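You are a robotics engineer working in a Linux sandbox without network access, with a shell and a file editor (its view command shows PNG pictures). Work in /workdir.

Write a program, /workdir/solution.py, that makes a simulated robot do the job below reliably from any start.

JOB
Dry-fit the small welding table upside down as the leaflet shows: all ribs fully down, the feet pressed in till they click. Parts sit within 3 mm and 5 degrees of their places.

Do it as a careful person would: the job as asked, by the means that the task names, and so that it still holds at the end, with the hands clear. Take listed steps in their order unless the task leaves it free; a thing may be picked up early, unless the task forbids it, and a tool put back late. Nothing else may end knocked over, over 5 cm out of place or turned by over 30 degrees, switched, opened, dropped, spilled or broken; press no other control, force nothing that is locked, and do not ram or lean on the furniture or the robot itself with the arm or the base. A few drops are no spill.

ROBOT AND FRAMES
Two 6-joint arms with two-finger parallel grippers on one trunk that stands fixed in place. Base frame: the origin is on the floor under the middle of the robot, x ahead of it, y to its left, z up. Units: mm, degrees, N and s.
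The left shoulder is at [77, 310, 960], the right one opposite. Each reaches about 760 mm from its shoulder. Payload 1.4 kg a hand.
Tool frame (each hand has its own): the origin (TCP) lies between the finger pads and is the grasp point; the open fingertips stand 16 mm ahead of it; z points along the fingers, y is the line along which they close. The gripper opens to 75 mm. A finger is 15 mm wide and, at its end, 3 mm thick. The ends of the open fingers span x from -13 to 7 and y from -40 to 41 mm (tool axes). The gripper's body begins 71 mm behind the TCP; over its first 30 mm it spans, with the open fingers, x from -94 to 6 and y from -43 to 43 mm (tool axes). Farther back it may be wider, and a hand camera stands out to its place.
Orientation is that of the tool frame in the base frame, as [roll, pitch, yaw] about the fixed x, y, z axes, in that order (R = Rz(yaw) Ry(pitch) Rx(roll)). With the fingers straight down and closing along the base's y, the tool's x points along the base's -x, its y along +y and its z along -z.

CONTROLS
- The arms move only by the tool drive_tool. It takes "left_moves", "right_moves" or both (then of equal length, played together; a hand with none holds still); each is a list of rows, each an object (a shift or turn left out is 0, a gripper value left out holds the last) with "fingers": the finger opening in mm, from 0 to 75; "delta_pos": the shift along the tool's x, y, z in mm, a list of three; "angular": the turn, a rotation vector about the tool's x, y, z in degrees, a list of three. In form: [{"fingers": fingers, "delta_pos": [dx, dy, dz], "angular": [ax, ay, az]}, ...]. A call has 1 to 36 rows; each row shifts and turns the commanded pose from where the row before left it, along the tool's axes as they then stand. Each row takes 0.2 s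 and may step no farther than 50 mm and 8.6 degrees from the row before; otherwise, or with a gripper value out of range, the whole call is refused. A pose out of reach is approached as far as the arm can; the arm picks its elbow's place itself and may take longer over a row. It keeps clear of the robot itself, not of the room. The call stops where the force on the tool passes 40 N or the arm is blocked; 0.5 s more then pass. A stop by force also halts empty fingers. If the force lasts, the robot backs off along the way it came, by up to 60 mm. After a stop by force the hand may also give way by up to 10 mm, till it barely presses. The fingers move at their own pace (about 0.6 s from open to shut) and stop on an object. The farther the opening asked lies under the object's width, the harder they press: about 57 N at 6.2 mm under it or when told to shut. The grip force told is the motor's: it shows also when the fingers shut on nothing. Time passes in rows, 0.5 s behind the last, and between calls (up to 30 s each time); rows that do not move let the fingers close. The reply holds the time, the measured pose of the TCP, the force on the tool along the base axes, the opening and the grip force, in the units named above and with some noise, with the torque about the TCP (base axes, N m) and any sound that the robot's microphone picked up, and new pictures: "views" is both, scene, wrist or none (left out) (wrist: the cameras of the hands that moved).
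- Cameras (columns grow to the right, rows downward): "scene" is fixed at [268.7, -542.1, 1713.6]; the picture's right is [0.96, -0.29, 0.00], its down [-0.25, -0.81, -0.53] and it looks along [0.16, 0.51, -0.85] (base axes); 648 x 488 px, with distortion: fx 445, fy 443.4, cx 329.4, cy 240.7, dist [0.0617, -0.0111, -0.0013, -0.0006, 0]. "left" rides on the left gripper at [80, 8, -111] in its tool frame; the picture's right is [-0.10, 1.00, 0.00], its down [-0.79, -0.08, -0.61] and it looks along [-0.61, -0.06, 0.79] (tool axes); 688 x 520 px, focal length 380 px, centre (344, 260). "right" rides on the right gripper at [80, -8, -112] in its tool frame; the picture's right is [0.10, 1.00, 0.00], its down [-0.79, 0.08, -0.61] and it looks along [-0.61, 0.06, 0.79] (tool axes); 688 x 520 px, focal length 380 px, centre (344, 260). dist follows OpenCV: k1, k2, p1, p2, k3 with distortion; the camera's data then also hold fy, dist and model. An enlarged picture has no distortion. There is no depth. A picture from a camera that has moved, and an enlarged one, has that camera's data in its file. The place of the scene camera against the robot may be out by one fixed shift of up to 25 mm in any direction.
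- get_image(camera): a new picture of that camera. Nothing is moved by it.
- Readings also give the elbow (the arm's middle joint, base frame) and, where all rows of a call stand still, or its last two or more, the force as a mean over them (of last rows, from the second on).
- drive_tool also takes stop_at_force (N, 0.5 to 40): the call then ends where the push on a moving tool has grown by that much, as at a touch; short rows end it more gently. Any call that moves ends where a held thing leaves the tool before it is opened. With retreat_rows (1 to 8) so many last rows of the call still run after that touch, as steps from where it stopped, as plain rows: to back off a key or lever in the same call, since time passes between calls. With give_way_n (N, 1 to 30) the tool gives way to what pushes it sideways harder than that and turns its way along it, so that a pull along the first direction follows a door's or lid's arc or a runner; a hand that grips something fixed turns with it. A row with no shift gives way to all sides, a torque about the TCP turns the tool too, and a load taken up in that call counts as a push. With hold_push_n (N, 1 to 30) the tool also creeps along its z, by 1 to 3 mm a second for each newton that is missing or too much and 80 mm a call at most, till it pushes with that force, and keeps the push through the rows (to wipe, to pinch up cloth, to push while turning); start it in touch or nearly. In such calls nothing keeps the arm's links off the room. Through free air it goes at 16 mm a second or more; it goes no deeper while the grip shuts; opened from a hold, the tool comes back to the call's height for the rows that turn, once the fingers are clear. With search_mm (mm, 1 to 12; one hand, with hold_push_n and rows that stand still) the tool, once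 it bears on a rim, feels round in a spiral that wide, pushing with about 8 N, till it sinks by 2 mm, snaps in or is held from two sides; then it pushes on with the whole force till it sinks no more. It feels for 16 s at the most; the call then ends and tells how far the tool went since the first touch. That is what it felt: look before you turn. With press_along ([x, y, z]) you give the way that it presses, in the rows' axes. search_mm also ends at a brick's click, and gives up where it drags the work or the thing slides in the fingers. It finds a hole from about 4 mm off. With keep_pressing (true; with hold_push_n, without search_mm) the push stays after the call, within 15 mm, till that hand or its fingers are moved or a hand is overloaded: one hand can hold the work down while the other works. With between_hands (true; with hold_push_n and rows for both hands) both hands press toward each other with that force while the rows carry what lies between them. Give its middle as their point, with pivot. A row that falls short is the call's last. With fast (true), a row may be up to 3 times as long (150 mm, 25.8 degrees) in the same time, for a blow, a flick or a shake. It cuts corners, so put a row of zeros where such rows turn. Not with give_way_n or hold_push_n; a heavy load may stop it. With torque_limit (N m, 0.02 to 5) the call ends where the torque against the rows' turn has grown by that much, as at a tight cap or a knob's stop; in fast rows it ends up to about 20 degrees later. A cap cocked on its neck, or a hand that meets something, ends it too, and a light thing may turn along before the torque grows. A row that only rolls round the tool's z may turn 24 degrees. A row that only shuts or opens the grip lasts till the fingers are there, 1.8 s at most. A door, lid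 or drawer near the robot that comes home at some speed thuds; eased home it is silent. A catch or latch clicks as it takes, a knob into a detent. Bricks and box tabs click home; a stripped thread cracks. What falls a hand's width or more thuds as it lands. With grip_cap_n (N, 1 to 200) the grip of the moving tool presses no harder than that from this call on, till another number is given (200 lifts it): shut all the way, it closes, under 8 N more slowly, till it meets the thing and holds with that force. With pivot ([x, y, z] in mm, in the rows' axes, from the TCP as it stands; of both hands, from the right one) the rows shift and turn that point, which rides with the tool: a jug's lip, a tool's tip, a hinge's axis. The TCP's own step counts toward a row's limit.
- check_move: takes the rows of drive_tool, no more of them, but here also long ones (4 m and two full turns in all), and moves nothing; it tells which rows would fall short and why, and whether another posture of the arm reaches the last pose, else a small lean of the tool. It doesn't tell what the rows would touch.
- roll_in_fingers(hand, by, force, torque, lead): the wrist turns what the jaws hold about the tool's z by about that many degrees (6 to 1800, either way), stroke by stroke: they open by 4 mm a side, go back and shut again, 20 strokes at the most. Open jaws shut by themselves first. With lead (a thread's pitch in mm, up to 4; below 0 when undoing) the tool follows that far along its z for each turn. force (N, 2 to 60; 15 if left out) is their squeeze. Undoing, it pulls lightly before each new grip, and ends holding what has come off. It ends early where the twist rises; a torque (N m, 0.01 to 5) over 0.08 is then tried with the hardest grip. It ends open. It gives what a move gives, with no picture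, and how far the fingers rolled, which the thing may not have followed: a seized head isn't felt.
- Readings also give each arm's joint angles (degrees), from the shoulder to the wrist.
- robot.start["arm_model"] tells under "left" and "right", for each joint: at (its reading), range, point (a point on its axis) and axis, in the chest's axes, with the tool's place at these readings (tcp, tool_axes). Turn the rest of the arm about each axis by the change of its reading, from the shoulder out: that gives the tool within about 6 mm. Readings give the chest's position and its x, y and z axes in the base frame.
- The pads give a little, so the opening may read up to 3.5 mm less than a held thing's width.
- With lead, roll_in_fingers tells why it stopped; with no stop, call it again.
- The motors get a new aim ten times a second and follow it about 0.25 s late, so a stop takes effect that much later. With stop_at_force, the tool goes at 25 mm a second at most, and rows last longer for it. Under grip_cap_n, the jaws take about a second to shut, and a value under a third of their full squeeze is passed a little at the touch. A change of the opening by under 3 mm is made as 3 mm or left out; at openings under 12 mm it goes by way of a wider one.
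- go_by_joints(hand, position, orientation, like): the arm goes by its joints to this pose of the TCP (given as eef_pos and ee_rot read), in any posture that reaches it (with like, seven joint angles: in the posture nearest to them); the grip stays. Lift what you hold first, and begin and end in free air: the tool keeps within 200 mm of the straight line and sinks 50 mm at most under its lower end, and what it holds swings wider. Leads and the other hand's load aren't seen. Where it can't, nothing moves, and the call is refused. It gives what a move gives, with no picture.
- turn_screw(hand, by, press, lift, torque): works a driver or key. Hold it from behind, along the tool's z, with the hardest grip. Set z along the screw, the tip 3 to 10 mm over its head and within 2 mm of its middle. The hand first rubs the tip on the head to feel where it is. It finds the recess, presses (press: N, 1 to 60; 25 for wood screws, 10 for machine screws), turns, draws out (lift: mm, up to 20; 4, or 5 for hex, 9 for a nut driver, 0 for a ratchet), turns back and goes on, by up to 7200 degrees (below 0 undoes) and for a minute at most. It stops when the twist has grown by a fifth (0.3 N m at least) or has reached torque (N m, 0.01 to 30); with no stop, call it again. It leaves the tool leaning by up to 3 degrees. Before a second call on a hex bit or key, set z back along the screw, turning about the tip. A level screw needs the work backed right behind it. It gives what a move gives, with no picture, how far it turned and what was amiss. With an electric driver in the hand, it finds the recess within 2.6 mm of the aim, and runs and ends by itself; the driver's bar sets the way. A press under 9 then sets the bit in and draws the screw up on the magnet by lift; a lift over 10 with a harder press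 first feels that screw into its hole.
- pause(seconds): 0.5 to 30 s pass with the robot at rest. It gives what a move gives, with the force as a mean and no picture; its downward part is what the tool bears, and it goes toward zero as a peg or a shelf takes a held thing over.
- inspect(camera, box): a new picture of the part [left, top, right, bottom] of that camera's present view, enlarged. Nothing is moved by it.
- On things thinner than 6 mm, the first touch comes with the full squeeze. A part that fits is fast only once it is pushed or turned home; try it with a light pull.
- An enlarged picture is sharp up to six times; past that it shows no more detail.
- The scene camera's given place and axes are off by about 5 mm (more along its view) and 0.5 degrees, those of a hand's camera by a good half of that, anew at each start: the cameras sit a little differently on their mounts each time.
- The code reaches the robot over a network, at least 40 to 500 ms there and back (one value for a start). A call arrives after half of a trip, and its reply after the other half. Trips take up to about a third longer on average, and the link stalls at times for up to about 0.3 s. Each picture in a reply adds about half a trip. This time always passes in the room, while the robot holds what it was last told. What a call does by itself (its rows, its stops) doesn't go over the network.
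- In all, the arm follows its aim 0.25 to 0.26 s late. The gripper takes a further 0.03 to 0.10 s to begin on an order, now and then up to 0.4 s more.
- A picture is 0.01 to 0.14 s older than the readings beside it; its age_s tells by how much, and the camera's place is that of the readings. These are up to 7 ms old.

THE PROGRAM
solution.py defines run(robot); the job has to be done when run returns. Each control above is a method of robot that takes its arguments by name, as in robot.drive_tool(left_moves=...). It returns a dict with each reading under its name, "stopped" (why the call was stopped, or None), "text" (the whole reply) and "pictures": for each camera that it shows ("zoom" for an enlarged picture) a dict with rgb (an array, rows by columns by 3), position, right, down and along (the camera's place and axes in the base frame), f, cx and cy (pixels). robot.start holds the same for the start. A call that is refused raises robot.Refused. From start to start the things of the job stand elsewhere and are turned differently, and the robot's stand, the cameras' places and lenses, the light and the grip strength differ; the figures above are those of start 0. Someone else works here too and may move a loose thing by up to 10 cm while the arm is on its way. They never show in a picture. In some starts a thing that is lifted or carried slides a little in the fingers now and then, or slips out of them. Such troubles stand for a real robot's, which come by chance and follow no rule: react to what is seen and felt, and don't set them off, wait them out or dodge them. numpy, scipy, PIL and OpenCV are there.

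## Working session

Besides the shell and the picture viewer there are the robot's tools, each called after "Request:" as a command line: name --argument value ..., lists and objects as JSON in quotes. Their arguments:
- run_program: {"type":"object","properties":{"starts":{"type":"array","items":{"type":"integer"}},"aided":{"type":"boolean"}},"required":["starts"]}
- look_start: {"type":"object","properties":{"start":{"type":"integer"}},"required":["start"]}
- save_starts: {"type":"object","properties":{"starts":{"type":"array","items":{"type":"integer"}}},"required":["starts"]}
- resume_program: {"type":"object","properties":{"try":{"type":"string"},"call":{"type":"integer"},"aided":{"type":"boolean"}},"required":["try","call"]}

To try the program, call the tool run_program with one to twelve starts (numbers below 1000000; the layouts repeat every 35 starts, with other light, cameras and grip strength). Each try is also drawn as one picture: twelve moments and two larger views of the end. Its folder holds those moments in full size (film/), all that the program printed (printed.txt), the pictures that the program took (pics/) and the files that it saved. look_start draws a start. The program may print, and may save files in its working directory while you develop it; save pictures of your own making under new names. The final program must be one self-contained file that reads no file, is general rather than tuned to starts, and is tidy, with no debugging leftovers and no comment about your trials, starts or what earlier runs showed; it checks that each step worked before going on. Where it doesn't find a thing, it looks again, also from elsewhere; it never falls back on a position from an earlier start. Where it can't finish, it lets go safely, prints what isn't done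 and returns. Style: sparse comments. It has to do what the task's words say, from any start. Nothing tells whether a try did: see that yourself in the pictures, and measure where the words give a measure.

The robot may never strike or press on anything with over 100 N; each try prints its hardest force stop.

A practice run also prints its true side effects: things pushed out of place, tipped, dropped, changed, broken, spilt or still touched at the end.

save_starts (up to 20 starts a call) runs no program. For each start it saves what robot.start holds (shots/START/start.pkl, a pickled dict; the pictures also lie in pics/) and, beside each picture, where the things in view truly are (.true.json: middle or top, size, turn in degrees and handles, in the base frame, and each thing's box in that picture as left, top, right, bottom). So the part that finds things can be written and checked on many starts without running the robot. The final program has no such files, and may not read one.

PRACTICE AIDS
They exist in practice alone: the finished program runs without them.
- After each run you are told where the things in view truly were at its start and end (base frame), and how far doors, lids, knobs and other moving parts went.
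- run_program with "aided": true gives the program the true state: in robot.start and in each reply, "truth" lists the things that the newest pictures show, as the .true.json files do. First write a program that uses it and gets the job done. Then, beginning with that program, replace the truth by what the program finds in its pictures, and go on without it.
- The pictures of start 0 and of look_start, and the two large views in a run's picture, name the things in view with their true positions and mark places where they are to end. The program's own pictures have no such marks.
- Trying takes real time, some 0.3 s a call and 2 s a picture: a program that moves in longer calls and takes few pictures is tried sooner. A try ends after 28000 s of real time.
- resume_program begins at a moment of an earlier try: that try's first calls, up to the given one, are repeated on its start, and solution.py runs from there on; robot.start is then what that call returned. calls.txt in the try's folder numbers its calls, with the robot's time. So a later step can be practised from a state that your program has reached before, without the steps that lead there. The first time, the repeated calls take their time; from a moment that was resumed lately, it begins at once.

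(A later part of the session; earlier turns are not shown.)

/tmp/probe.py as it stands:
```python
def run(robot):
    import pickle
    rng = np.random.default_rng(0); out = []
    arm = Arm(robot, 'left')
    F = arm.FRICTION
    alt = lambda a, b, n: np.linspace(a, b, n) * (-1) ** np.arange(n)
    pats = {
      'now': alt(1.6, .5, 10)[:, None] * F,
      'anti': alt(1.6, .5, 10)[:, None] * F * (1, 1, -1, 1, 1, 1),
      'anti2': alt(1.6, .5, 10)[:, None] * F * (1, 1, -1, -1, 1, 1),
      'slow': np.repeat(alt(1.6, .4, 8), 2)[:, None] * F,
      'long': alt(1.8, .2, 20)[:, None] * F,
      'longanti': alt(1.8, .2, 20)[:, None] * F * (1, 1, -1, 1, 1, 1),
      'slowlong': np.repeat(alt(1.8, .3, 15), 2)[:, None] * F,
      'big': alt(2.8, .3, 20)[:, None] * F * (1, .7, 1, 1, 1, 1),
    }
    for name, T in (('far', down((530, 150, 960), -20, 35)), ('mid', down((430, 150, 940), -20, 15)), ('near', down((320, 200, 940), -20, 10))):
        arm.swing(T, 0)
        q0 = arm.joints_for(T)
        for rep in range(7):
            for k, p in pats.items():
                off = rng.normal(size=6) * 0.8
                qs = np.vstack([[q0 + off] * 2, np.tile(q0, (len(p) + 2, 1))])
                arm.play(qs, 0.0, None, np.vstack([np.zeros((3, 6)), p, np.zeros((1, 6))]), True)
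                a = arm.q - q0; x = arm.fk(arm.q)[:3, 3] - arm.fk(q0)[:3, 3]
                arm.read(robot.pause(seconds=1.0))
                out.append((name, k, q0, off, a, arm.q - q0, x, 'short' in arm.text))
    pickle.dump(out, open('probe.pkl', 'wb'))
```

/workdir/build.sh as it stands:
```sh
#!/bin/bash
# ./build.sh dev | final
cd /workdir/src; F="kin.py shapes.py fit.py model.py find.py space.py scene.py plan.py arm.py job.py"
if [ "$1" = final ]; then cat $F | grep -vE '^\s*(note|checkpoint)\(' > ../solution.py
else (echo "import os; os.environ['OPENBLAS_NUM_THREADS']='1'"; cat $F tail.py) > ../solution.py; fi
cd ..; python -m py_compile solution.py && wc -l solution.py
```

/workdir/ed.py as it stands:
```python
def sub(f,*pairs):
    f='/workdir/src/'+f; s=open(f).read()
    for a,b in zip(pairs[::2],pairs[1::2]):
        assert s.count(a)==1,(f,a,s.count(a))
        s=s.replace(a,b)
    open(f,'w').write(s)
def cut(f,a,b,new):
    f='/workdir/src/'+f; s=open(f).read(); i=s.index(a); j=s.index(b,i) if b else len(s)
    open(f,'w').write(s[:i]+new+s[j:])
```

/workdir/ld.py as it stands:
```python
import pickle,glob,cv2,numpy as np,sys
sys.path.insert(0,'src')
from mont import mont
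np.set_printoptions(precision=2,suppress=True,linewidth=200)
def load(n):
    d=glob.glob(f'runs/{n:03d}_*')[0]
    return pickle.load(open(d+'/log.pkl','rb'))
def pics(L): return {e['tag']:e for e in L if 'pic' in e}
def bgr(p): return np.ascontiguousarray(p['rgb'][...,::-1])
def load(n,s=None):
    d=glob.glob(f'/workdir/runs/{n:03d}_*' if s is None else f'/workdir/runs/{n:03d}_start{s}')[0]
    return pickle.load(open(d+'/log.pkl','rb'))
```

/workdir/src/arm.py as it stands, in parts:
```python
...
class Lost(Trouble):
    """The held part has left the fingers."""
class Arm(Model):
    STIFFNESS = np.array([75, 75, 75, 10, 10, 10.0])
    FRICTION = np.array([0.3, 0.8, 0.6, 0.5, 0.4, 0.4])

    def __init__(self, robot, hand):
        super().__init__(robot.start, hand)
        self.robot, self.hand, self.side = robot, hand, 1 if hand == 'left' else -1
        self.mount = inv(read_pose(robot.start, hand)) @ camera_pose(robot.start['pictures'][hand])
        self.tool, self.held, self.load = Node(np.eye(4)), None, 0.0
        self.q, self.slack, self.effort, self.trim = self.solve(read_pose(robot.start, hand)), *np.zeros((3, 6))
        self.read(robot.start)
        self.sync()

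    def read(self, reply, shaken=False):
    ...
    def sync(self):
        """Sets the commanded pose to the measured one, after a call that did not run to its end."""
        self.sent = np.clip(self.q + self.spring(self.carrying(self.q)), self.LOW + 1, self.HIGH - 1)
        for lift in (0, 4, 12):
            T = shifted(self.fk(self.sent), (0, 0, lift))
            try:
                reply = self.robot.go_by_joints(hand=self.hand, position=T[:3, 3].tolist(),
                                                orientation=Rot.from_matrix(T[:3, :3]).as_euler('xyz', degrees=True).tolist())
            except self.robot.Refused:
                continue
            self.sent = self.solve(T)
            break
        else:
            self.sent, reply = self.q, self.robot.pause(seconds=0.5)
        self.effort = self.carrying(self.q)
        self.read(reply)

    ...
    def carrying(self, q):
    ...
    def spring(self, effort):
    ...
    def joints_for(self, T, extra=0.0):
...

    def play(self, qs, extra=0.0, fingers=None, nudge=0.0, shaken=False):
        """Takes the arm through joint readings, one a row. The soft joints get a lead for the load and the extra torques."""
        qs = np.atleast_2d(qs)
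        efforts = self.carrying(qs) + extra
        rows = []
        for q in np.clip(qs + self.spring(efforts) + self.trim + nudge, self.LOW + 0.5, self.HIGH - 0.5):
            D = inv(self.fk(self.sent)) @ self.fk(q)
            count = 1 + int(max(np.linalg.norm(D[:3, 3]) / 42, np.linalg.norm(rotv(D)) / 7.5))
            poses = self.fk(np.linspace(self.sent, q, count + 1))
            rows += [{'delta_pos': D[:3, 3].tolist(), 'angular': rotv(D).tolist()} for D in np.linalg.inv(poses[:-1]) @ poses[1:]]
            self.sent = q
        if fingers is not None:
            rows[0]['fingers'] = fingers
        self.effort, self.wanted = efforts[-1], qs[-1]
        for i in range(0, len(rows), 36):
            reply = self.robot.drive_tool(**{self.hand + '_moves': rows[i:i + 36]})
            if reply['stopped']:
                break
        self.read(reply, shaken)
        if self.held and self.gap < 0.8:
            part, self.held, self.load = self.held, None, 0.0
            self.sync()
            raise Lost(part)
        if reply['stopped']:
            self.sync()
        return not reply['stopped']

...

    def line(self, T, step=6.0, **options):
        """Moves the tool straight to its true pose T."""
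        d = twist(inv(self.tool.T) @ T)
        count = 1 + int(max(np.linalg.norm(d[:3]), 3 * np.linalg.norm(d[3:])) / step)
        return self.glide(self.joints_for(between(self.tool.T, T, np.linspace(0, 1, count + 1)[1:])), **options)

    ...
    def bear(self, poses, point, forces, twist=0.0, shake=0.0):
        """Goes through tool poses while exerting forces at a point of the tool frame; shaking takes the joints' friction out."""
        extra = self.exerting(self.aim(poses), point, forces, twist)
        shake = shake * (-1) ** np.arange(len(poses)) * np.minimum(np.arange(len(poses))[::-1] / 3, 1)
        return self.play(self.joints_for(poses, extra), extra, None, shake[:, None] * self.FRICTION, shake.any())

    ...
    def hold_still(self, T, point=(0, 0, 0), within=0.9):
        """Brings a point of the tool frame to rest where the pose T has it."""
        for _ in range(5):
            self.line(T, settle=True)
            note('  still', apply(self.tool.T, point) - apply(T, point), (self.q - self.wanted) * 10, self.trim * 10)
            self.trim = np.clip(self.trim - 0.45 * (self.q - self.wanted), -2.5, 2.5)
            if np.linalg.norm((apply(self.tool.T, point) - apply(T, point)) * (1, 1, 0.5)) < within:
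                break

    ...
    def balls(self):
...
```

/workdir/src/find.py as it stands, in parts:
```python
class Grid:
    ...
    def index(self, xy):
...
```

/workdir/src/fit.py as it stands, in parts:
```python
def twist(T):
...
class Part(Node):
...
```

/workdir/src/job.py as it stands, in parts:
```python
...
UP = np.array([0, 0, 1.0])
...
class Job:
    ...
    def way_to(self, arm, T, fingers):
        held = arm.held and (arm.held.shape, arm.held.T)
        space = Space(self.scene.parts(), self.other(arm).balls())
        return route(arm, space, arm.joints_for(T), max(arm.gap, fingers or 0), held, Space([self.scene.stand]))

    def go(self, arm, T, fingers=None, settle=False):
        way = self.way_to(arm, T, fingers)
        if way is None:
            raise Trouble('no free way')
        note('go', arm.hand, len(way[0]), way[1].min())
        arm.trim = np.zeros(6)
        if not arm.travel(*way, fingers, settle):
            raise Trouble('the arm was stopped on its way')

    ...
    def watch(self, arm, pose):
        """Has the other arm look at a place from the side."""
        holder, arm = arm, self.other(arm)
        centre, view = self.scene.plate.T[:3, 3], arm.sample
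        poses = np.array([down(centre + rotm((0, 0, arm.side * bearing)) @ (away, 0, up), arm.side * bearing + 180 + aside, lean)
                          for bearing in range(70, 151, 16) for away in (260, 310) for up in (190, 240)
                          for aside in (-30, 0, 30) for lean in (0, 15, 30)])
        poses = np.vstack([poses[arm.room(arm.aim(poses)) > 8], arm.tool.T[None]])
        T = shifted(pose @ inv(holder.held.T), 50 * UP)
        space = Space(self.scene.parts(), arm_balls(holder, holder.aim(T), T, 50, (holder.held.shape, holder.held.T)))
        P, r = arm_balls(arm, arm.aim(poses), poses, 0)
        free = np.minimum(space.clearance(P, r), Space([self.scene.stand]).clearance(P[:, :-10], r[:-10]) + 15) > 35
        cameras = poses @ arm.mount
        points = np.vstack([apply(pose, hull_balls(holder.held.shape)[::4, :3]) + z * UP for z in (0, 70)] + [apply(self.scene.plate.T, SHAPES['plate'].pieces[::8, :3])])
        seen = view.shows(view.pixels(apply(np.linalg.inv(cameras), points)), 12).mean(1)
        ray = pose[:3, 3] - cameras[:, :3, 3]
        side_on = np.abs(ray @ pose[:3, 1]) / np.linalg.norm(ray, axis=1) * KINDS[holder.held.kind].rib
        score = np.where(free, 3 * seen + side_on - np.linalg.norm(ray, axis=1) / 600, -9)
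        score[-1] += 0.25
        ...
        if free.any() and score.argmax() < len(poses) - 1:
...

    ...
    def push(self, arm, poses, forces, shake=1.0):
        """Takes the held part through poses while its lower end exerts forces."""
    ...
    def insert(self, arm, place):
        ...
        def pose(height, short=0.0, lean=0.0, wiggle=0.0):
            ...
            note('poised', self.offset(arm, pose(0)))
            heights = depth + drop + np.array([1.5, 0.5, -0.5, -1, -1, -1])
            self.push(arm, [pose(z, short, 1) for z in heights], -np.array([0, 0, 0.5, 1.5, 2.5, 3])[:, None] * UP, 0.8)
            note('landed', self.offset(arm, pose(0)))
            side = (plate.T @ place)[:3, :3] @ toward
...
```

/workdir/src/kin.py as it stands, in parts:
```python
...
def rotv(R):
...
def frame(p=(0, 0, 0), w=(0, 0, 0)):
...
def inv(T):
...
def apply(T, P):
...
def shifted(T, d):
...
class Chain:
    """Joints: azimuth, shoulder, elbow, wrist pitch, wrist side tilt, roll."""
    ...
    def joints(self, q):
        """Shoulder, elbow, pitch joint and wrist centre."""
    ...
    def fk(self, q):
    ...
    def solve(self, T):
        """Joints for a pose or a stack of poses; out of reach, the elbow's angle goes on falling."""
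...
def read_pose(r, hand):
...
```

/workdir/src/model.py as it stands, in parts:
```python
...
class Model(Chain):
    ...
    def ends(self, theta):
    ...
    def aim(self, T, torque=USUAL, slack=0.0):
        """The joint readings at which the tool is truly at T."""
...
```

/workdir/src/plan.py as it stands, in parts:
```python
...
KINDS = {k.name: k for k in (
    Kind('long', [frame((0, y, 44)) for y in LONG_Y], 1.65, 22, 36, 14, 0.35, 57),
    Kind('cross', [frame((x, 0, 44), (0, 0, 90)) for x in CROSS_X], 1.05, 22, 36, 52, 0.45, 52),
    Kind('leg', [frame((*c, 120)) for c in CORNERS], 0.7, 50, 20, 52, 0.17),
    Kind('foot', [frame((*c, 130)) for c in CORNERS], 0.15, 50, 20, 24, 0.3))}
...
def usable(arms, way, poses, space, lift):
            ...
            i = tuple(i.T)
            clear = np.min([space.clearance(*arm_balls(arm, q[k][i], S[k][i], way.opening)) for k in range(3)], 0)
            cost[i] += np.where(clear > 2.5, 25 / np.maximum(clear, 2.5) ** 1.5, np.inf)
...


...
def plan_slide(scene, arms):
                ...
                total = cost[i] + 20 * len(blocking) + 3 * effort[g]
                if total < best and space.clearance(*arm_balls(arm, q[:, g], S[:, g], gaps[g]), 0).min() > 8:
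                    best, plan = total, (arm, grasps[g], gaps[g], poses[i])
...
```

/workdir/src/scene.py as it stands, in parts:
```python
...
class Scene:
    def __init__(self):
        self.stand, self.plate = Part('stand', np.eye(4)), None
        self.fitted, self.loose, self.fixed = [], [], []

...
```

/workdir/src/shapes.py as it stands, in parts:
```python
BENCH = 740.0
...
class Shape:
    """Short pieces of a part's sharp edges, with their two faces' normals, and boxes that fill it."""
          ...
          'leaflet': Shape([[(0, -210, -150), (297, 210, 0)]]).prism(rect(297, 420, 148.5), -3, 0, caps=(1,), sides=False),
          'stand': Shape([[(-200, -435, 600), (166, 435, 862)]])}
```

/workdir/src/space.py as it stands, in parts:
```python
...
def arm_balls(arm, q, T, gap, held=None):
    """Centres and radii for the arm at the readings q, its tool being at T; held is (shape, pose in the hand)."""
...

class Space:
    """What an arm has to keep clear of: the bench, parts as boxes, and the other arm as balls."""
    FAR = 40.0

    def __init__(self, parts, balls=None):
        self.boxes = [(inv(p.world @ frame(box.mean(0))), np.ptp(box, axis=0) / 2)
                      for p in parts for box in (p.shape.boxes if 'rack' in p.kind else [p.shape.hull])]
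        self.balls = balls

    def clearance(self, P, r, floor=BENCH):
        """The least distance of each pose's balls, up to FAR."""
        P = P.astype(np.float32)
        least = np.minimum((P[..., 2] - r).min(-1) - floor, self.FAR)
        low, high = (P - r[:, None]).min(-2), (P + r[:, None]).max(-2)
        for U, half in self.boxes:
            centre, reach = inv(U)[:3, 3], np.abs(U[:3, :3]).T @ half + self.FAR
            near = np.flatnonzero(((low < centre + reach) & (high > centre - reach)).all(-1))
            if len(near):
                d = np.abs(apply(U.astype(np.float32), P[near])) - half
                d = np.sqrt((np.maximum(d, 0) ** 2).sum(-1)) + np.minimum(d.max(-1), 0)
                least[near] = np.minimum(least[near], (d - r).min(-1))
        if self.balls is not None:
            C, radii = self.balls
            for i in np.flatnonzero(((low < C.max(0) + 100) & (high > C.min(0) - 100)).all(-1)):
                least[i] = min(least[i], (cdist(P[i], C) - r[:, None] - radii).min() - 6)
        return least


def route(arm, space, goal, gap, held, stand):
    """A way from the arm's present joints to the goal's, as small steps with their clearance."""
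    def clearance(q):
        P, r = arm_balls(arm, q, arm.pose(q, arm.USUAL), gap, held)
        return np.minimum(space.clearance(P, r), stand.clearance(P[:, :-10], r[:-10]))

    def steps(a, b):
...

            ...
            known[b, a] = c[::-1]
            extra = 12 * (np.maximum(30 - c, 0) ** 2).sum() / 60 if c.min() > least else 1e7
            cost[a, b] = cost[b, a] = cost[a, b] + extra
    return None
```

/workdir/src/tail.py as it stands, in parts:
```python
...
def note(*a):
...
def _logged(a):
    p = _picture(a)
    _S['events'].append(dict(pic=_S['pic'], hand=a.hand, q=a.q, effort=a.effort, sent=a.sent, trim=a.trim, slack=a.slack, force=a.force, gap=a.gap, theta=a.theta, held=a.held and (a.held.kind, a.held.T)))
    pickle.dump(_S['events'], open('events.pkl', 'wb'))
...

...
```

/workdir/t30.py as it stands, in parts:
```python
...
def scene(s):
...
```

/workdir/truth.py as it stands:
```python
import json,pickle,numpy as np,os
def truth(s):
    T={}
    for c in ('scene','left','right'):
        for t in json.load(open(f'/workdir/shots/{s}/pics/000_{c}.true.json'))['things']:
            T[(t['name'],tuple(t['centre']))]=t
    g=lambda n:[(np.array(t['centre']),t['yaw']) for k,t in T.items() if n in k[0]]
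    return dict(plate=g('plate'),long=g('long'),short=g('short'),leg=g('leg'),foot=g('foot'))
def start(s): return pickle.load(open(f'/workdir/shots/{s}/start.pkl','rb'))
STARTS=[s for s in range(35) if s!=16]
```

View /workdir/v/a.png

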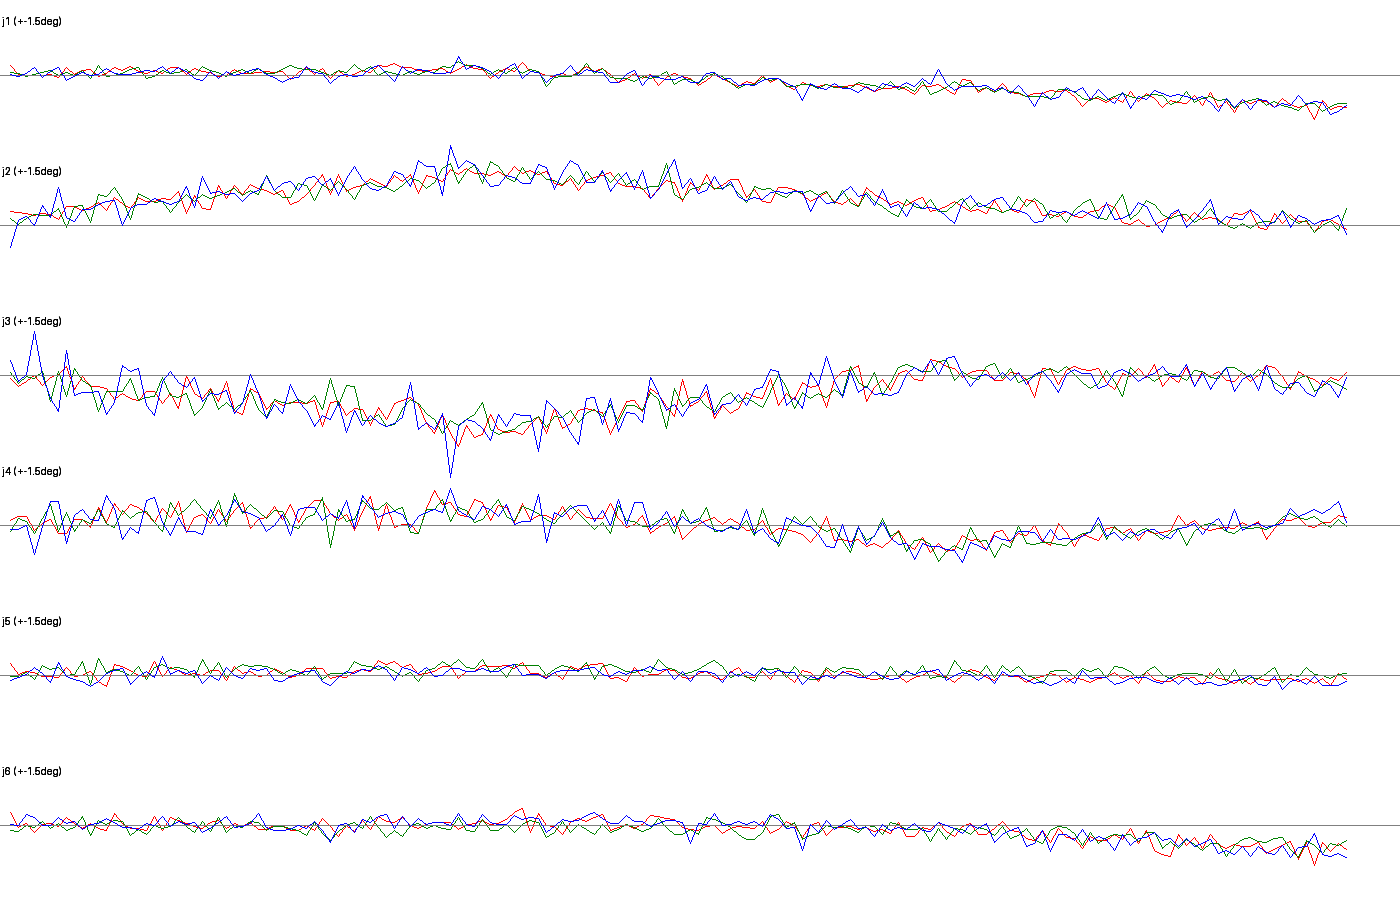

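```bash
cd /workdir && cat > t37.py <<'E'
from dev import *
import pickle
O=[pickle.load(open(f'runs/022_start{s}/probe.pkl','rb')) for s in (25,18,3)]
A=np.mean([[o[4] for o in x] for x in O],0); O=O[0]
ch=Chain(start(25),'left'); F=Arm.FRICTION
src=open('/tmp/probe.py').read(); import textwrap
exec(textwrap.dedent(src[src.index('    alt ='):src.index('    for name')]))
Ds=[];ends=[];sent=O[0][2]
for name,k,q0,off,*_ in O:
    p=pats[k]; qs=np.vstack([[q0+off]*2,np.tile(q0,(len(p)+2,1))])+np.vstack([np.zeros((3,6)),p,np.zeros((1,6))])
    for q in qs:
        Ds.append(inv(ch.fk(sent))@ch.fk(q)); sent=q
    ends.append(len(Ds))
tw=np.array([twist(D) for D in Ds])
for dp in (1,2,3,6):
  for da in (1,2,3,6):
    T=ch.fk(O[0][2]);out=[]
    for i,t in enumerate(tw):
        T=T@frame(np.round(t[:3],dp),np.round(t[3:],da))
        if i+1 in ends: out.append(ch.solve(T)-O[len(out)][2])
    print(dp,da,(A-np.array(out)).std(0).round(2),np.array(out).std(0).round(2))
E
python t37.py; head -5 runs/022_start25/calls.txt
```

```text
1 1 [1.31 0.5  0.91 1.03 2.04 2.35] [1.15 0.53 0.92 0.94 2.04 2.27]
1 2 [0.08 0.13 0.17 0.14 0.06 0.09] [0.28 0.21 0.26 0.25 0.06 0.2 ]
1 3 [0.1  0.24 0.3  0.18 0.07 0.19] [0.3  0.14 0.1  0.1  0.07 0.31]
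1 6 [0.08 0.25 0.3  0.19 0.06 0.16] [0.29 0.13 0.09 0.12 0.06 0.28]
2 1 [1.58 0.49 0.88 1.08 2.06 2.62] [1.4  0.44 0.86 0.98 2.06 2.52]
2 2 [0.27 0.22 0.23 0.18 0.09 0.27] [0.04 0.15 0.22 0.24 0.04 0.12]
2 3 [0.25 0.31 0.35 0.21 0.07 0.17] [0.01 0.01 0.03 0.03 0.01 0.01]
2 6 [0.27 0.32 0.35 0.21 0.08 0.19] [0.03 0.01 0.04 0.03 0.01 0.03]
3 1 [1.55 0.49 0.92 1.11 2.06 2.6 ] [1.38 0.44 0.89 1.01 2.06 2.5 ]
3 2 [0.24 0.22 0.23 0.18 0.08 0.25] [0.02 0.15 0.2  0.21 0.04 0.1 ]
3 3 [0.22 0.31 0.36 0.23 0.07 0.15] [0.02 0.01 0.01 0.01 0.02 0.03]
3 6 [0.24 0.31 0.36 0.23 0.08 0.17] [0. 0. 0. 0. 0. 0.]
6 1 [1.55 0.49 0.92 1.11 2.06 2.6 ] [1.38 0.44 0.89 1.01 2.06 2.5 ]
6 2 [0.25 0.22 0.23 0.18 0.08 0.25] [0.02 0.15 0.2  0.21 0.04 0.1 ]
6 3 [0.22 0.31 0.36 0.23 0.07 0.15] [0.02 0.01 0.02 0.02 0.02 0.03]
6 6 [0.24 0.32 0.36 0.23 0.08 0.17] [0. 0. 0. 0. 0. 0.]
1 0.8 s go_by_joints
2 3.3 s drive_tool
3 6.7 s drive_tool
4 8.2 s pause
5 11.6 s drive_tool
```

```bash
cd /workdir && cat >> t37.py <<'E'
print('---')
T=ch.fk(O[0][2]);out=[]
for i,t in enumerate(tw):
    T=T@frame(np.round(t[:3],1),np.round(t[3:],2))
    if i+1 in ends: out.append(ch.solve(T)-O[len(out)][2])
out=np.array(out)
OO=[pickle.load(open(f'runs/022_start{s}/probe.pkl','rb')) for s in (25,18,3)]
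R=np.array([[o[5] for o in x] for x in OO])-out
names=np.array([o[0] for o in O]);ks=np.array([o[1] for o in O]);Q=np.array([o[2] for o in O])
X=ch.fk(Q+R)[...,:3,3]-ch.fk(Q)[...,:3,3]
f=lambda v:' '.join('%4.0f'%(x*100) for x in v)
for n in ('far','mid','near'):
    for k in pats:
        m=(names==n)&(ks==k)
        print(n,'%-9s'%k,'mean',f(R[:,m].mean((0,1))),'sd',f(np.sqrt(R[:,m].var(1,ddof=1).mean(0))),'x sd',f(np.sqrt(X[:,m].var(1,ddof=1).mean(0))),'x rms',f(np.sqrt((X[:,m]**2).mean((0,1)))))
for si in range(3): print([f(R[si,names==n].mean(0)) for n in ('far','mid','near')], f(R[si].std(0)))
E
python t37.py | sed -n '/---/,$p'
```

```text
---
far now       mean    1   28  -20    4   -2   -0 sd    8   27   32   22   11   10 x sd   82   66  176 x rms  102   76  203
far anti      mean    3   24  -16   16   -4    1 sd    6   15   14   16   10   12 x sd   44   45  118 x rms   52   53  175
far anti2     mean   -2   28  -23   15   -4    7 sd    6   12   25   19   11    8 x sd   62   55  137 x rms   70   53  171
far slow      mean    3   29  -11    1   -1    7 sd    7   20   34   22   12   10 x sd   98   61  110 x rms  107   62  221
far long      mean    2   29  -24   22    0    9 sd    6   14   23   22    8    8 x sd   55   42  110 x rms   61   46  171
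far longanti  mean    1   26  -24   21   -2    7 sd    6   14   19   15    8   10 x sd   42   50  132 x rms   47   52  165
far slowlong  mean    2   23   -3    3    2   11 sd    7   22   31   24    9    9 x sd   95   50  171 x rms   92   51  243
far big       mean    1   28  -24   14   -2    5 sd    7   23   43   24   10   12 x sd  101   61  156 x rms  106   59  194
mid now       mean   11   33  -30   19    1   20 sd    8   14   32   16    9   12 x sd  113   60  108 x rms  132   93  141
mid anti      mean    8   31  -20   14   -4   17 sd    5   13   20   13   11   13 x sd   77   30   91 x rms   87   74  144
mid anti2     mean    9   42  -36   24   -2   20 sd    7   16   25   15    8    9 x sd   83   48   90 x rms  109   77  146
mid slow      mean    5   39  -35   16   -5   14 sd   10   15   23   20    9   15 x sd   69   78  120 x rms  119   78  152
mid long      mean    5   25  -37   31   -5   12 sd    6   15   22   15    6    8 x sd   84   69   83 x rms   92   76   99
mid longanti  mean    3   38  -33   20  -10   12 sd    5   13   15   16    8   13 x sd   53   41   78 x rms   87   53  131
mid slowlong  mean    9   30  -31   22    3   15 sd    8   17   23   17    9   10 x sd   86   57  112 x rms   98   78  124
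mid big       mean    6   30  -27   23   -5   17 sd    6   19   29   20    9   12 x sd  116   59  109 x rms  117   81  134
near now       mean   16   12  -20   35   -3   15 sd   10   16   18   17    8   11 x sd   58   54   83 x rms   60  128   88
near anti      mean   14   12  -12   29   -4   22 sd    8   12   12   17    7   12 x sd   61   44   45 x rms   71  124   44
near anti2     mean   14   13  -12   32   -2   20 sd    7    9   11   15    8   11 x sd   45   34   43 x rms   65  119   43
near slow      mean    9   11  -18   33   -5   18 sd   11   18   20   16    7   16 x sd   78   59   96 x rms   86  106   94
near long      mean   17   11  -19   36   -1   25 sd   11    8   13   11    7    9 x sd   59   51   64 x rms   60  138   67
near longanti  mean   15   13  -10   27   -6   18 sd    5   10   11   11    6   10 x sd   48   35   32 x rms   53  128   37
near slowlong  mean   18   18  -19   37    5   24 sd   10   18   16   14    9   14 x sd   52   53   80 x rms   60  124   74
near big       mean   16   19  -20   31   -2   22 sd    8   13   12   15    7   11 x sd   72   47   40 x rms   77  121   50
['   3   26  -17   13   -0    8', '   8   33  -32   19   -5   17', '  13   12  -14   33   -5   20']    8   16   21   17    9   12
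['   2   25  -18   14    2    2', '   7   33  -31   22    1   11', '  15   16  -15   29    5   23']    9   16   20   19   10   14
['  -1   29  -19    9   -7    8', '   7   35  -30   22   -6   20', '  17   14  -20   35   -7   19']   12   22   29   23    9   13
```

```bash
cd /workdir
python - <<'E'
from ed import *
sub('shapes.py',"""          'stand': Shape([[(-200, -435, 600), (166, 435, 862)]])}""",
"""          'stand': Shape([[(-200, -440, 600), (170, 440, 868)], [(-55, -55, 600), (55, 55, 1800)],
                          [(20, 250, 600), (135, 370, 1010)], [(20, -370, 600), (135, -250, 1010)]])}""")
cut('space.py','class Space:','def route','''class Space:
    """What an arm has to keep clear of: the bench, parts as boxes, and the other arm as balls."""
    FAR = 40.0

    def __init__(self, parts, balls=None):
        self.boxes = [(inv(p.world @ frame(box.mean(0))), np.ptp(box, axis=0) / 2)
                      for p in parts for box in ([p.shape.hull] if p.kind in KINDS else p.shape.boxes)]
        self.balls = balls

    def clearance(self, P, r, floor=BENCH):
        """The least distance of each pose's balls, up to FAR."""
        P = P.astype(np.float32)
        least = np.minimum((P[..., 2] - r).min(-1) - floor, self.FAR)
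        low, high = (P - r[:, None]).min(-2), (P + r[:, None]).max(-2)
        for U, half in self.boxes:
            centre, reach = inv(U)[:3, 3], np.abs(U[:3, :3]).T @ half + self.FAR
            near = np.flatnonzero(((low < centre + reach) & (high > centre - reach)).all(-1))
            if len(near):
                d = np.abs(apply(U.astype(np.float32), P[near])) - half
                d = np.sqrt((np.maximum(d, 0) ** 2).sum(-1)) + np.minimum(d.max(-1), 0)
                least[near] = np.minimum(least[near], (d - r).min(-1))
        if self.balls is not None:
            C, radii = self.balls
            for i in np.flatnonzero(((low < C.max(0) + 100) & (high > C.min(0) - 100)).all(-1)):
                least[i] = min(least[i], (cdist(P[i], C) - r[:, None] - radii).min() - 6)
        return least

    def around(self, arm, q, T, gap, held=None):
        """An arm's clearance at each of its postures, that of its hand from the robot's stand included."""
        P, r = arm_balls(arm, q, T, gap, held)
        return np.minimum(self.clearance(P, r), Space([Part('stand', np.eye(4))]).clearance(P[:, :-10], r[:-10]))


''')
sub('space.py','''def route(arm, space, goal, gap, held, stand):
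    """A way from the arm's present joints to the goal's, as small steps with their clearance."""
    def clearance(q):
        P, r = arm_balls(arm, q, arm.pose(q, arm.USUAL), gap, held)
        return np.minimum(space.clearance(P, r), stand.clearance(P[:, :-10], r[:-10]))
''','''def route(arm, space, goal, gap, held):
    """A way from the arm's present joints to the goal's, as small steps with their clearance; it keeps high if it can."""
    def clearance(q):
        return space.around(arm, q, arm.pose(q, arm.USUAL), gap, held)

    def too_low(q):
        P, r = arm_balls(arm, q, arm.pose(q, arm.USUAL), gap, held)
        return np.clip(BENCH + 135 - (P[..., 2] - r).min(-1), 0, 30)
''',"""            extra = 12 * (np.maximum(30 - c, 0) ** 2).sum() / 60 if c.min() > least else 1e7
""","""            extra = (np.maximum(30 - c, 0) ** 2).sum() / 5 + too_low(steps(nodes[a], nodes[b])).sum() if c.min() > least else 1e7
""")
sub('scene.py',"self.stand, self.plate = Part('stand', np.eye(4)), None","self.plate = None")
sub('plan.py',"space.clearance(*arm_balls(arm, q[k][i], S[k][i], way.opening))","space.around(arm, q[k][i], S[k][i], way.opening)",
"space.clearance(*arm_balls(arm, q[:, g], S[:, g], gaps[g]), 0).min() > 8","space.around(arm, q[:, g], S[:, g], gaps[g], floor=0).min() > 8")
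sub('space.py',"def around(self, arm, q, T, gap, held=None):","def around(self, arm, q, T, gap, held=None, floor=BENCH):","np.minimum(self.clearance(P, r), Space(","np.minimum(self.clearance(P, r, floor), Space(")
sub('job.py',"held, Space([self.scene.stand]))","held)","        arm.trim = np.zeros(6)\n","",
"""        P, r = arm_balls(arm, arm.aim(poses), poses, 0)
        free = np.minimum(space.clearance(P, r), Space([self.scene.stand]).clearance(P[:, :-10], r[:-10]) + 15) > 35
""","""        free = space.around(arm, arm.aim(poses), poses, 0) > 30
""")
sub('arm.py',"""    FRICTION = np.array([0.3, 0.8, 0.6, 0.5, 0.4, 0.4])
""","""    FRICTION = np.array([0.3, 0.8, 0.6, 0.5, 0.4, 0.4])
    SHAKE = FRICTION * (1, 1, -1, 1, 1, 1)
""","self.q, self.slack, self.effort, self.trim = self.solve(read_pose(robot.start, hand)), *np.zeros((3, 6))","self.q, self.slack, self.effort = self.solve(read_pose(robot.start, hand)), *np.zeros((2, 6))",
"""            T = shifted(self.fk(self.sent), (0, 0, lift))
            try:
                reply = self.robot.go_by_joints(hand=self.hand, position=T[:3, 3].tolist(),
                                                orientation=Rot.from_matrix(T[:3, :3]).as_euler('xyz', degrees=True).tolist())
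            except self.robot.Refused:
                continue
            self.sent = self.solve(T)
            break
        else:
            self.sent, reply = self.q, self.robot.pause(seconds=0.5)
        self.effort = self.carrying(self.q)
""","""            T = shifted(self.fk(q), (0, 0, lift))
            position, angles = T[:3, 3].round(1), Rot.from_matrix(T[:3, :3]).as_euler('xyz', degrees=True).round(1)
            try:
                reply = self.robot.go_by_joints(hand=self.hand, position=position.tolist(), orientation=angles.tolist())
            except self.robot.Refused:
                continue
            self.command = frame(position, Rot.from_euler('xyz', angles, degrees=True).as_rotvec(degrees=True))
            break
        else:
            self.command, reply = self.fk(self.q), self.robot.pause(seconds=0.5)
        self.effort = self.carrying(self.q)
""","        self.sent = np.clip(self.q + self.spring(self.carrying","        q = np.clip(self.q + self.spring(self.carrying")
cut('arm.py',"    def play(","    def line(",'''    def rows_to(self, q):
        """Rows from the commanded pose to these joints. The robot rounds each row; what is lost goes into the next."""
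        D = inv(self.command) @ self.fk(q)
        count = 1 + int(max(np.linalg.norm(D[:3, 3]) / 42, np.linalg.norm(rotv(D)) / 7.5))
        for T in self.fk(np.linspace(self.solve(self.command), q, count + 1)[1:]):
            step = twist(inv(self.command) @ T)
            shift, turn = step[:3].round(1), step[3:].round(2)
            self.command = self.command @ frame(shift, turn)
            yield {'delta_pos': shift.tolist(), 'angular': turn.tolist()}

    def play(self, qs, extra=0.0, fingers=None, nudge=0.0, shaken=False):
        """Takes the arm through joint readings, one a row. The soft joints get a lead for the load and the extra torques."""
        efforts = self.carrying(qs) + extra
        rows = [row for q in np.clip(qs + self.spring(efforts) + nudge, self.LOW + 0.5, self.HIGH - 0.5) for row in self.rows_to(q)]
        if fingers is not None:
            rows[0]['fingers'] = fingers
        for i in range(0, len(rows), 36):
            reply = self.robot.drive_tool(**{self.hand + '_moves': rows[i:i + 36]})
            stopped = reply['stopped'] or 'out of reach' in reply['text']
            if stopped:
                break
        self.effort = efforts[-1]
        self.read(reply, shaken)
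        if self.held and self.gap < 0.8:
            part, self.held, self.load = self.held, None, 0.0
            self.sync()
            raise Lost(part)
        if stopped:
            self.sync()
        return not stopped

    def glide(self, qs, extra=0.0, fingers=None, settle=False):
        """Plays a path with a lead for the joints' friction, or ends it in a fading shake that takes the friction out."""
        heading = np.diff(np.vstack([self.q, qs]), axis=0) * self.LEVER
        nudge = 0.8 * self.FRICTION * np.tanh(heading / (0.05 * np.linalg.norm(heading, axis=1, keepdims=True) + 0.1))
        if settle:
            shake = np.r_[np.linspace(1.7, 0.3, 14) * (-1) ** np.arange(14), 0]
            qs, nudge = np.vstack([qs, np.tile(qs[-1], (15, 1))]), np.vstack([nudge, shake[:, None] * self.SHAKE])
        return self.play(qs, extra, fingers, nudge, settle)

''')
sub('arm.py',"shake[:, None] * self.FRICTION, shake.any()","shake[:, None] * self.SHAKE, shake.any()",
"""        for _ in range(5):
            self.line(T, settle=True)
            note('  still', apply(self.tool.T, point) - apply(T, point), (self.q - self.wanted) * 10, self.trim * 10)
            self.trim = np.clip(self.trim - 0.45 * (self.q - self.wanted), -2.5, 2.5)
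            if np.linalg.norm((apply(self.tool.T, point) - apply(T, point)) * (1, 1, 0.5)) < within:
""","""        for _ in range(3):
            self.line(T, settle=True)
            note('  still', apply(self.tool.T, point) - apply(T, point), (self.q - self.joints_for(T)) * 10)
            if np.linalg.norm((apply(self.tool.T, point) - apply(T, point)) * (1, 1, 0.3)) < within:
""")
sub('tail.py',"sent=a.sent, trim=a.trim, ","")
sub('job.py',"""            heights = depth + drop + np.array([1.5, 0.5, -0.5, -1, -1, -1])
            self.push(arm, [pose(z, short, 1) for z in heights], -np.array([0, 0, 0.5, 1.5, 2.5, 3])[:, None] * UP, 0.8)
""","""            heights = depth + np.r_[np.linspace(drop + 2, -2, 5), [-1] * 4] if short else depth + np.r_[2, 1, 0, -1, -2, -3, -4, -6, -8, -10, -10]
            self.push(arm, [pose(z, short, 1) for z in heights], -np.r_[[0] * (len(heights) - 4), 0.5, 1.5, 2.5, 3][:, None] * UP * bool(short), 0.7)
""")
E
./build.sh dev
```

```text
1706 solution.py
```

Request:
run_program --starts '[25,3]'

```text
start 25: the program ran to its end; ended at 1067 s after 430 calls; force stops 0; side effects: none; picture: runs/023_start25/film.png
truly, at the start (base frame, mm): slotted table plate middle [396.0, 1.0, 743.0], turned -10.0 degrees; long tabbed rib middle [437.0, 278.0, 773.0], turned -6.0 degrees; long tabbed rib middle [434.0, 242.0, 773.0], turned -6.0 degrees; long tabbed rib middle [430.0, 207.0, 773.0], turned -6.0 degrees; long tabbed rib middle [426.0, 171.0, 773.0], turned -6.0 degrees; short cross rib middle [488.0, -256.0, 770.0], turned -6.0 degrees; short cross rib middle [484.0, -292.0, 770.0], turned -6.0 degrees; short cross rib middle [481.0, -328.0, 770.0], turned -6.0 degrees; short cross rib middle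 [477.0, -364.0, 770.0], turned -6.0 degrees; short cross rib middle [474.0, -400.0, 770.0], turned -6.0 degrees; short cross rib middle [470.0, -436.0, 770.0], turned -6.0 degrees; square tube leg middle [336.0, 386.0, 800.0], turned 89.0 degrees; square tube leg middle [252.0, 397.0, 800.0], turned 62.0 degrees; square tube leg middle [436.0, 402.0, 800.0], turned -97.0 degrees; square tube leg middle [230.0, 310.0, 800.0], turned 15.0 degrees; push-in foot middle [284.0, -533.0, 752.0], turned -20.0 degrees
truly, at the end (base frame, mm): slotted table plate middle [396.0, 1.0, 743.0], turned -10.0 degrees; long tabbed rib middle [410.0, 85.0, 765.0], turned -10.0 degrees; long tabbed rib middle [404.0, 50.0, 765.0], turned -10.0 degrees; long tabbed rib middle [381.0, -83.0, 765.0], turned -10.0 degrees; long tabbed rib middle [387.0, -47.0, 765.0], turned -10.0 degrees; short cross rib middle [529.0, -22.0, 768.0], turned 80.0 degrees; short cross rib middle [493.0, -16.0, 768.0], turned 80.0 degrees; short cross rib middle [428.0, -5.0, 768.0], turned 80.0 degrees; short cross rib middle [363.0, 7.0, 768.0], turned 80.0 degrees; short cross rib middle [298.0, 18.0, 768.0], turned 80.0 degrees; short cross rib middle [262.0, 24.0, 768.0], turned 80.0 degrees; square tube leg middle [499.0, -84.0, 806.0], turned -10.0 degrees; square tube leg middle [292.0, 88.0, 806.0], turned -9.0 degrees; square tube leg middle [522.0, 48.0, 806.0], turned -100.0 degrees; square tube leg middle [269.0, -45.0, 806.0], turned -11.0 degrees; push-in foot middle [284.0, -533.0, 752.0], turned -20.0 degrees
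aise Trouble('no free way')
<run_path>.Trouble: no free way

start 3: the program ran to its end; ended at 607 s after 237 calls; force stops 0; side effects: st cross0 is still touched; picture: runs/023_start3/film.png
truly, at the start (base frame, mm): slotted table plate middle [438.0, -8.0, 743.0], turned 4.0 degrees; long tabbed rib middle [427.0, 281.0, 773.0], turned 24.0 degrees; long tabbed rib middle [441.0, 248.0, 773.0], turned 24.0 degrees; long tabbed rib middle [456.0, 215.0, 773.0], turned 24.0 degrees; long tabbed rib middle [470.0, 182.0, 773.0], turned 24.0 degrees; short cross rib middle [488.0, -242.0, 770.0], turned -2.0 degrees; short cross rib middle [486.0, -278.0, 770.0], turned -2.0 degrees; short cross rib middle [485.0, -314.0, 770.0], turned -2.0 degrees; short cross rib middle [484.0, -350.0, 770.0], turned -2.0 degrees; short cross rib middle [483.0, -386.0, 770.0], turned -2.0 degrees; short cross rib middle [482.0, -422.0, 770.0], turned -2.0 degrees; square tube leg middle [371.0, 482.0, 800.0], turned 94.0 degrees; square tube leg middle [570.0, 386.0, 800.0], turned 105.0 degrees; square tube leg middle [306.0, 388.0, 800.0], turned 80.0 degrees; square tube leg middle [402.0, 385.0, 800.0], turned -79.0 degrees; push-in foot middle [241.0, 81.0, 752.0], turned -139.0 degrees
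truly, at the end (base frame, mm): slotted table plate middle [437.0, -6.0, 743.0], turned 4.0 degrees; long tabbed rib middle [441.0, -56.0, 765.0], turned 4.0 degrees; long tabbed rib middle [443.0, -91.0, 765.0], turned 4.0 degrees; long tabbed rib middle [434.0, 43.0, 765.0], turned 4.0 degrees; long tabbed rib middle [431.0, 78.0, 765.0], turned 4.0 degrees; short cross rib middle [419.0, -136.0, 792.0], turned 4.0 degrees; short cross rib middle [404.0, -9.0, 768.0], turned 94.0 degrees; short cross rib middle [470.0, -4.0, 768.0], turned 94.0 degrees; short cross rib middle [484.0, -350.0, 770.0], turned -2.0 degrees; short cross rib middle [483.0, -386.0, 770.0], turned -2.0 degrees; short cross rib middle [482.0, -422.0, 770.0], turned -2.0 degrees; square tube leg middle [371.0, 482.0, 800.0], turned 94.0 degrees; square tube leg middle [570.0, 386.0, 800.0], turned 105.0 degrees; square tube leg middle [306.0, 388.0, 800.0], turned 80.0 degrees; square tube leg middle [402.0, 385.0, 800.0], turned -79.0 degrees; push-in foot middle [241.0, 81.0, 752.0], turned -139.0 degrees
ts way')
<run_path>.Trouble: the arm was stopped on its way
```

```bash
cd /workdir && W=130 ./L 23 25 '.' 2000 | sed -n '/HOP leg/,$p' | grep -vE ' (go|plate|letting|at grasp)' | (head -28; echo ...; tail -50); W=330 ./L 23 3 '.' 22
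```

```text
320 780 HOP leg left True 2.48 [419.9 406.1 861.6] [514.0 52.8 866.0] [-1.7 -20.0]
324 794 spot leg 1.00 86.40 [1.0 0.9 -1.2 -0.2 -0.3 0.1] #107
325 798   still [-1.6 -0.6 -1.2] [-0.6 0.7 1.3 2.0 -1.8 -2.4]
327 804 gripped 29.30 [-1.0 0.0 -0.3 0.0 0.1 -0.0]
328 806 watch 2.13 0.99 0.00 [333.9 -249.7 986.0]
333 823 held leg 0.90 86.63 [-0.8 -0.2 0.7 0.5 -0.2 0.6] [0.3 0.2 0.2 0.1 0.1 0.6] #108 #109
334 828   still [0.6 -0.5 1.0] [-0.7 3.6 -9.2 4.8 -0.6 1.7]
336 828 held leg 0.81 86.37 [-0.3 -0.0 0.2 -0.1 -0.1 -0.1] [0.3 0.2 0.2 0.1 0.1 0.5] #110 #111
336 828 held leg 0.84 86.36 [-0.4 0.0 0.2 -0.1 -0.1 -0.1] [0.3 0.2 0.2 0.1 0.1 0.5] #110 #111
337 832   still [-0.4 0.1 0.6] [-0.4 -3.8 6.0 -2.8 -0.7 -0.3]
337 832 poised [-1.9 -1.4 48.6 -3.0 2.9 0.0]
338 834 landed [1.1 -3.2 45.0 -3.3 2.5 -0.1]
339 838 pushed [-0.4 0.8 31.2 -2.8 3.6 0.3]
340 841 upright [0.0 0.3 28.5 -0.0 0.4 0.2]
341 843 lowered [0.1 -0.2 2.8 0.1 0.4 0.2] 0
342 844 lowered [0.1 0.3 0.7 0.1 -0.0 0.1] 0
344 844 pressed 0.97 308.34 [-0.4 0.3 0.6 0.1 0.1 -0.0] #112
344 844 held leg 0.84 53.51 [0.3 0.1 -0.2 0.1 0.3 0.3] [0.3 0.2 0.2 0.2 0.3 0.5] #112 #113
344 844 held leg 0.83 51.88 [0.4 -0.0 -0.3 0.3 0.4 0.6] [0.3 0.2 0.2 0.2 0.3 0.6] #112 #113
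344 844 seen [0.0 0.7 0.1 0.1 0.4 0.5]
348 855 check 0.96 73.32 [0.7 0.4 -0.1 -0.5 0.0 -0.2] #114
348 855 HOP leg left True 6.25 [321.5 387.9 861.7] [492.3 -79.6 866.0] [-3.2 -40.0]
351 865 spot leg 0.94 47.99 [-0.2 1.0 -1.0 0.6 -0.0 -0.3] #115
352 869   still [-0.1 0.3 -1.1] [0.3 1.9 0.9 -1.1 -0.5 -1.9]
354 875 gripped 29.60 [-0.3 1.1 -0.8 0.3 0.0 -0.1]
355 877 watch 2.58 0.99 0.00 [334.5 -248.8 984.6]
359 888 held leg 0.87 76.92 [-1.8 0.1 0.7 -1.0 -0.8 -0.6] [0.3 0.2 0.3 0.1 0.2 0.6] #116 #117
360 893   still [0.4 0.8 -0.3] [0.8 0.9 -1.1 0.5 0.4 2.0]
...
 [-0.4 -1.0 -1.0 -0.1 0.1 0.2]
409 1012 watch 2.36 0.97 0.00 [118.9 -149.9 986.0]
414 1031 held leg 0.88 88.83 [-0.3 -0.0 1.4 0.8 -0.3 0.8] [0.2 0.2 0.2 0.2 0.1 0.4] #132 #133
415 1036   still [-1.1 1.1 -0.0] [-0.5 -0.3 1.0 1.5 0.1 -0.6]
416 1040   still [-0.5 -0.5 -1.7] [-0.5 1.0 2.1 -3.3 0.4 -2.7]
418 1040 held leg 0.93 90.54 [0.2 -0.0 -0.2 0.1 0.4 0.5] [0.2 0.2 0.2 0.1 0.1 0.3] #134 #135
419 1044   still [0.1 0.1 -0.8] [0.4 0.0 1.9 -1.8 0.6 1.1]
419 1044 poised [-1.6 -1.5 47.2 -3.0 3.0 -0.1]
420 1046 landed [-0.6 -0.1 45.9 -2.8 2.6 -0.2]
421 1050 pushed [0.8 2.2 44.4 -2.6 2.8 0.1]
422 1053 upright [0.1 0.8 30.5 -0.3 0.3 -0.0]
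423 1054 lowered [1.0 1.0 13.8 0.2 -0.1 -0.1] 0
424 1056 lowered [0.7 1.6 1.4 0.2 -0.2 0.1] 0
426 1056 pressed 0.95 364.74 [0.4 -1.2 0.4 -0.1 0.0 0.1] #136
426 1056 held leg 0.93 51.93 [0.5 -0.1 -0.5 0.0 0.5 -0.3] [0.2 0.2 0.2 0.2 0.2 0.3] #136 #137
426 1056 seen [-0.7 0.5 0.5 0.3 0.3 -0.3]
430 1067 check 1.00 63.26 [0.5 0.5 0.4 0.0 0.2 -0.4] #138
430 1067 HOP foot left True 5.13 [274.9 -254.2 767.0] [513.3 53.6 876.0] [-6.1 -35.0]
430 1067 CRASH Traceback (most recent call last):
  File "solution.py", line 1703, in run
    _run(robot)
    ~~~~^^^^^^^
  File "solution.py", line 1597, in run
    Job(robot).assemble()
    ~~~~~~~~~~~~~~~~~~~^^
  File "solution.py", line 1591, in assemble
    self.fit_part(kind, place)
    ~~~~~~~~~~~~~^^^^^^^^^^^^^
  File "solution.py", line 1574, in fit_part
    self.pick(hop)
    ~~~~~~~~~^^^^^
  File "solution.py", line 1428, in pick
    self.make_room(arm, [part.T @ hop.grasp] + [hop.target @ hop.grasp] * (not hop.final))
    ~~~~~~~~~~~~~~^^^^^^^^^^^^^^^^^^^^^^^^^^^^^^^^^^^^^^^^^^^^^^^^^^^^^^^^^^^^^^^^^^^^^^^^
  File "solution.py", line 1262, in make_room
    self.go(other, self.parking(other), 0)
    ~~~~~~~^^^^^^^^^^^^^^^^^^^^^^^^^^^^^^^
    raise Trouble('no free way')
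<run_path>.Trouble: no free way
430 1067 END cpu 40.38
  File "solution.py", line 1703, in run
    _run(robot)
    ~~~~^^^^^^^
  File "solution.py", line 1597, in run
    Job(robot).assemble()
    ~~~~~~~~~~~~~~~~~~~^^
  File "solution.py", line 1591, in assemble
    self.fit_part(kind, place)
    ~~~~~~~~~~~~~^^^^^^^^^^^^^
  File "solution.py", line 1576, in fit_part
    return self.insert(hop.arm, turned)
           ~~~~~~~~~~~^^^^^^^^^^^^^^^^^
  File "solution.py", line 1503, in insert
    self.watch(arm, pose(0))
    ~~~~~~~~~~^^^^^^^^^^^^^^
  File "solution.py", line 1285, in watch
    self.go(arm, poses[score.argmax()], 0, settle=True)
    ~~~~~~~^^^^^^^^^^^^^^^^^^^^^^^^^^^^^^^^^^^^^^^^^^^^
  File "solution.py", line 1255, in go
    raise Trouble('the arm was stopped on its way')
<run_path>.Trouble: the arm was stopped on its way
237 607 END cpu 26.81
```

```bash
cd /workdir && W=330 ./L 23 3 'REPLY|watch|go |HOP' 8; W=200 ./L 23 25 'REPLY|watch|go |HOP' 12
```

```text
228 577 HOP cross left True 7.60 [410.3 -138.7 785.4] [571.0 -11.3 790.0] [-3.2 -40.0]
228 577 go right 50 19.67
229 581 go left 59 14.04
235 602 watch 2.79 0.99 0.74 [210.9 -141.0 986.0]
235 602 go right 59 -7.42
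236 606 REPLY drive_tool None right hand out of reach, approached as far as the arm can: row 18 (row 18: the arm would meet the other arm; short by 7.0 mm and 0.0 degrees)|right joints allow a turn about the tool's z of: [0.0, -100.0]
    self.watch(arm, pose(0))
  File "solution.py", line 1285, in watch
376 927 HOP leg left True 1.51 [237.9 397.8 861.6] [281.3 89.2 866.0] [-0.4 -5.0]
376 927 go left 77 14.23
383 948 watch 2.39 0.99 0.00 [334.5 -248.4 985.1]
383 948 go left 80 19.85
400 987 letting go [-0.7 -0.1 -1.1 0.1 -0.3 -0.2]
403 993 HOP leg left True 2.51 [217.0 310.1 860.7] [261.4 -43.2 866.0] [-0.4 -5.0]
403 993 go left 47 18.21
409 1012 watch 2.36 0.97 0.00 [118.9 -149.9 986.0]
409 1012 go right 63 40.00
410 1020 go left 79 20.40
427 1060 letting go [-0.0 0.4 -1.1 -0.4 0.0 -0.0]
430 1067 HOP foot left True 5.13 [274.9 -254.2 767.0] [513.3 53.6 876.0] [-6.1 -35.0]
```

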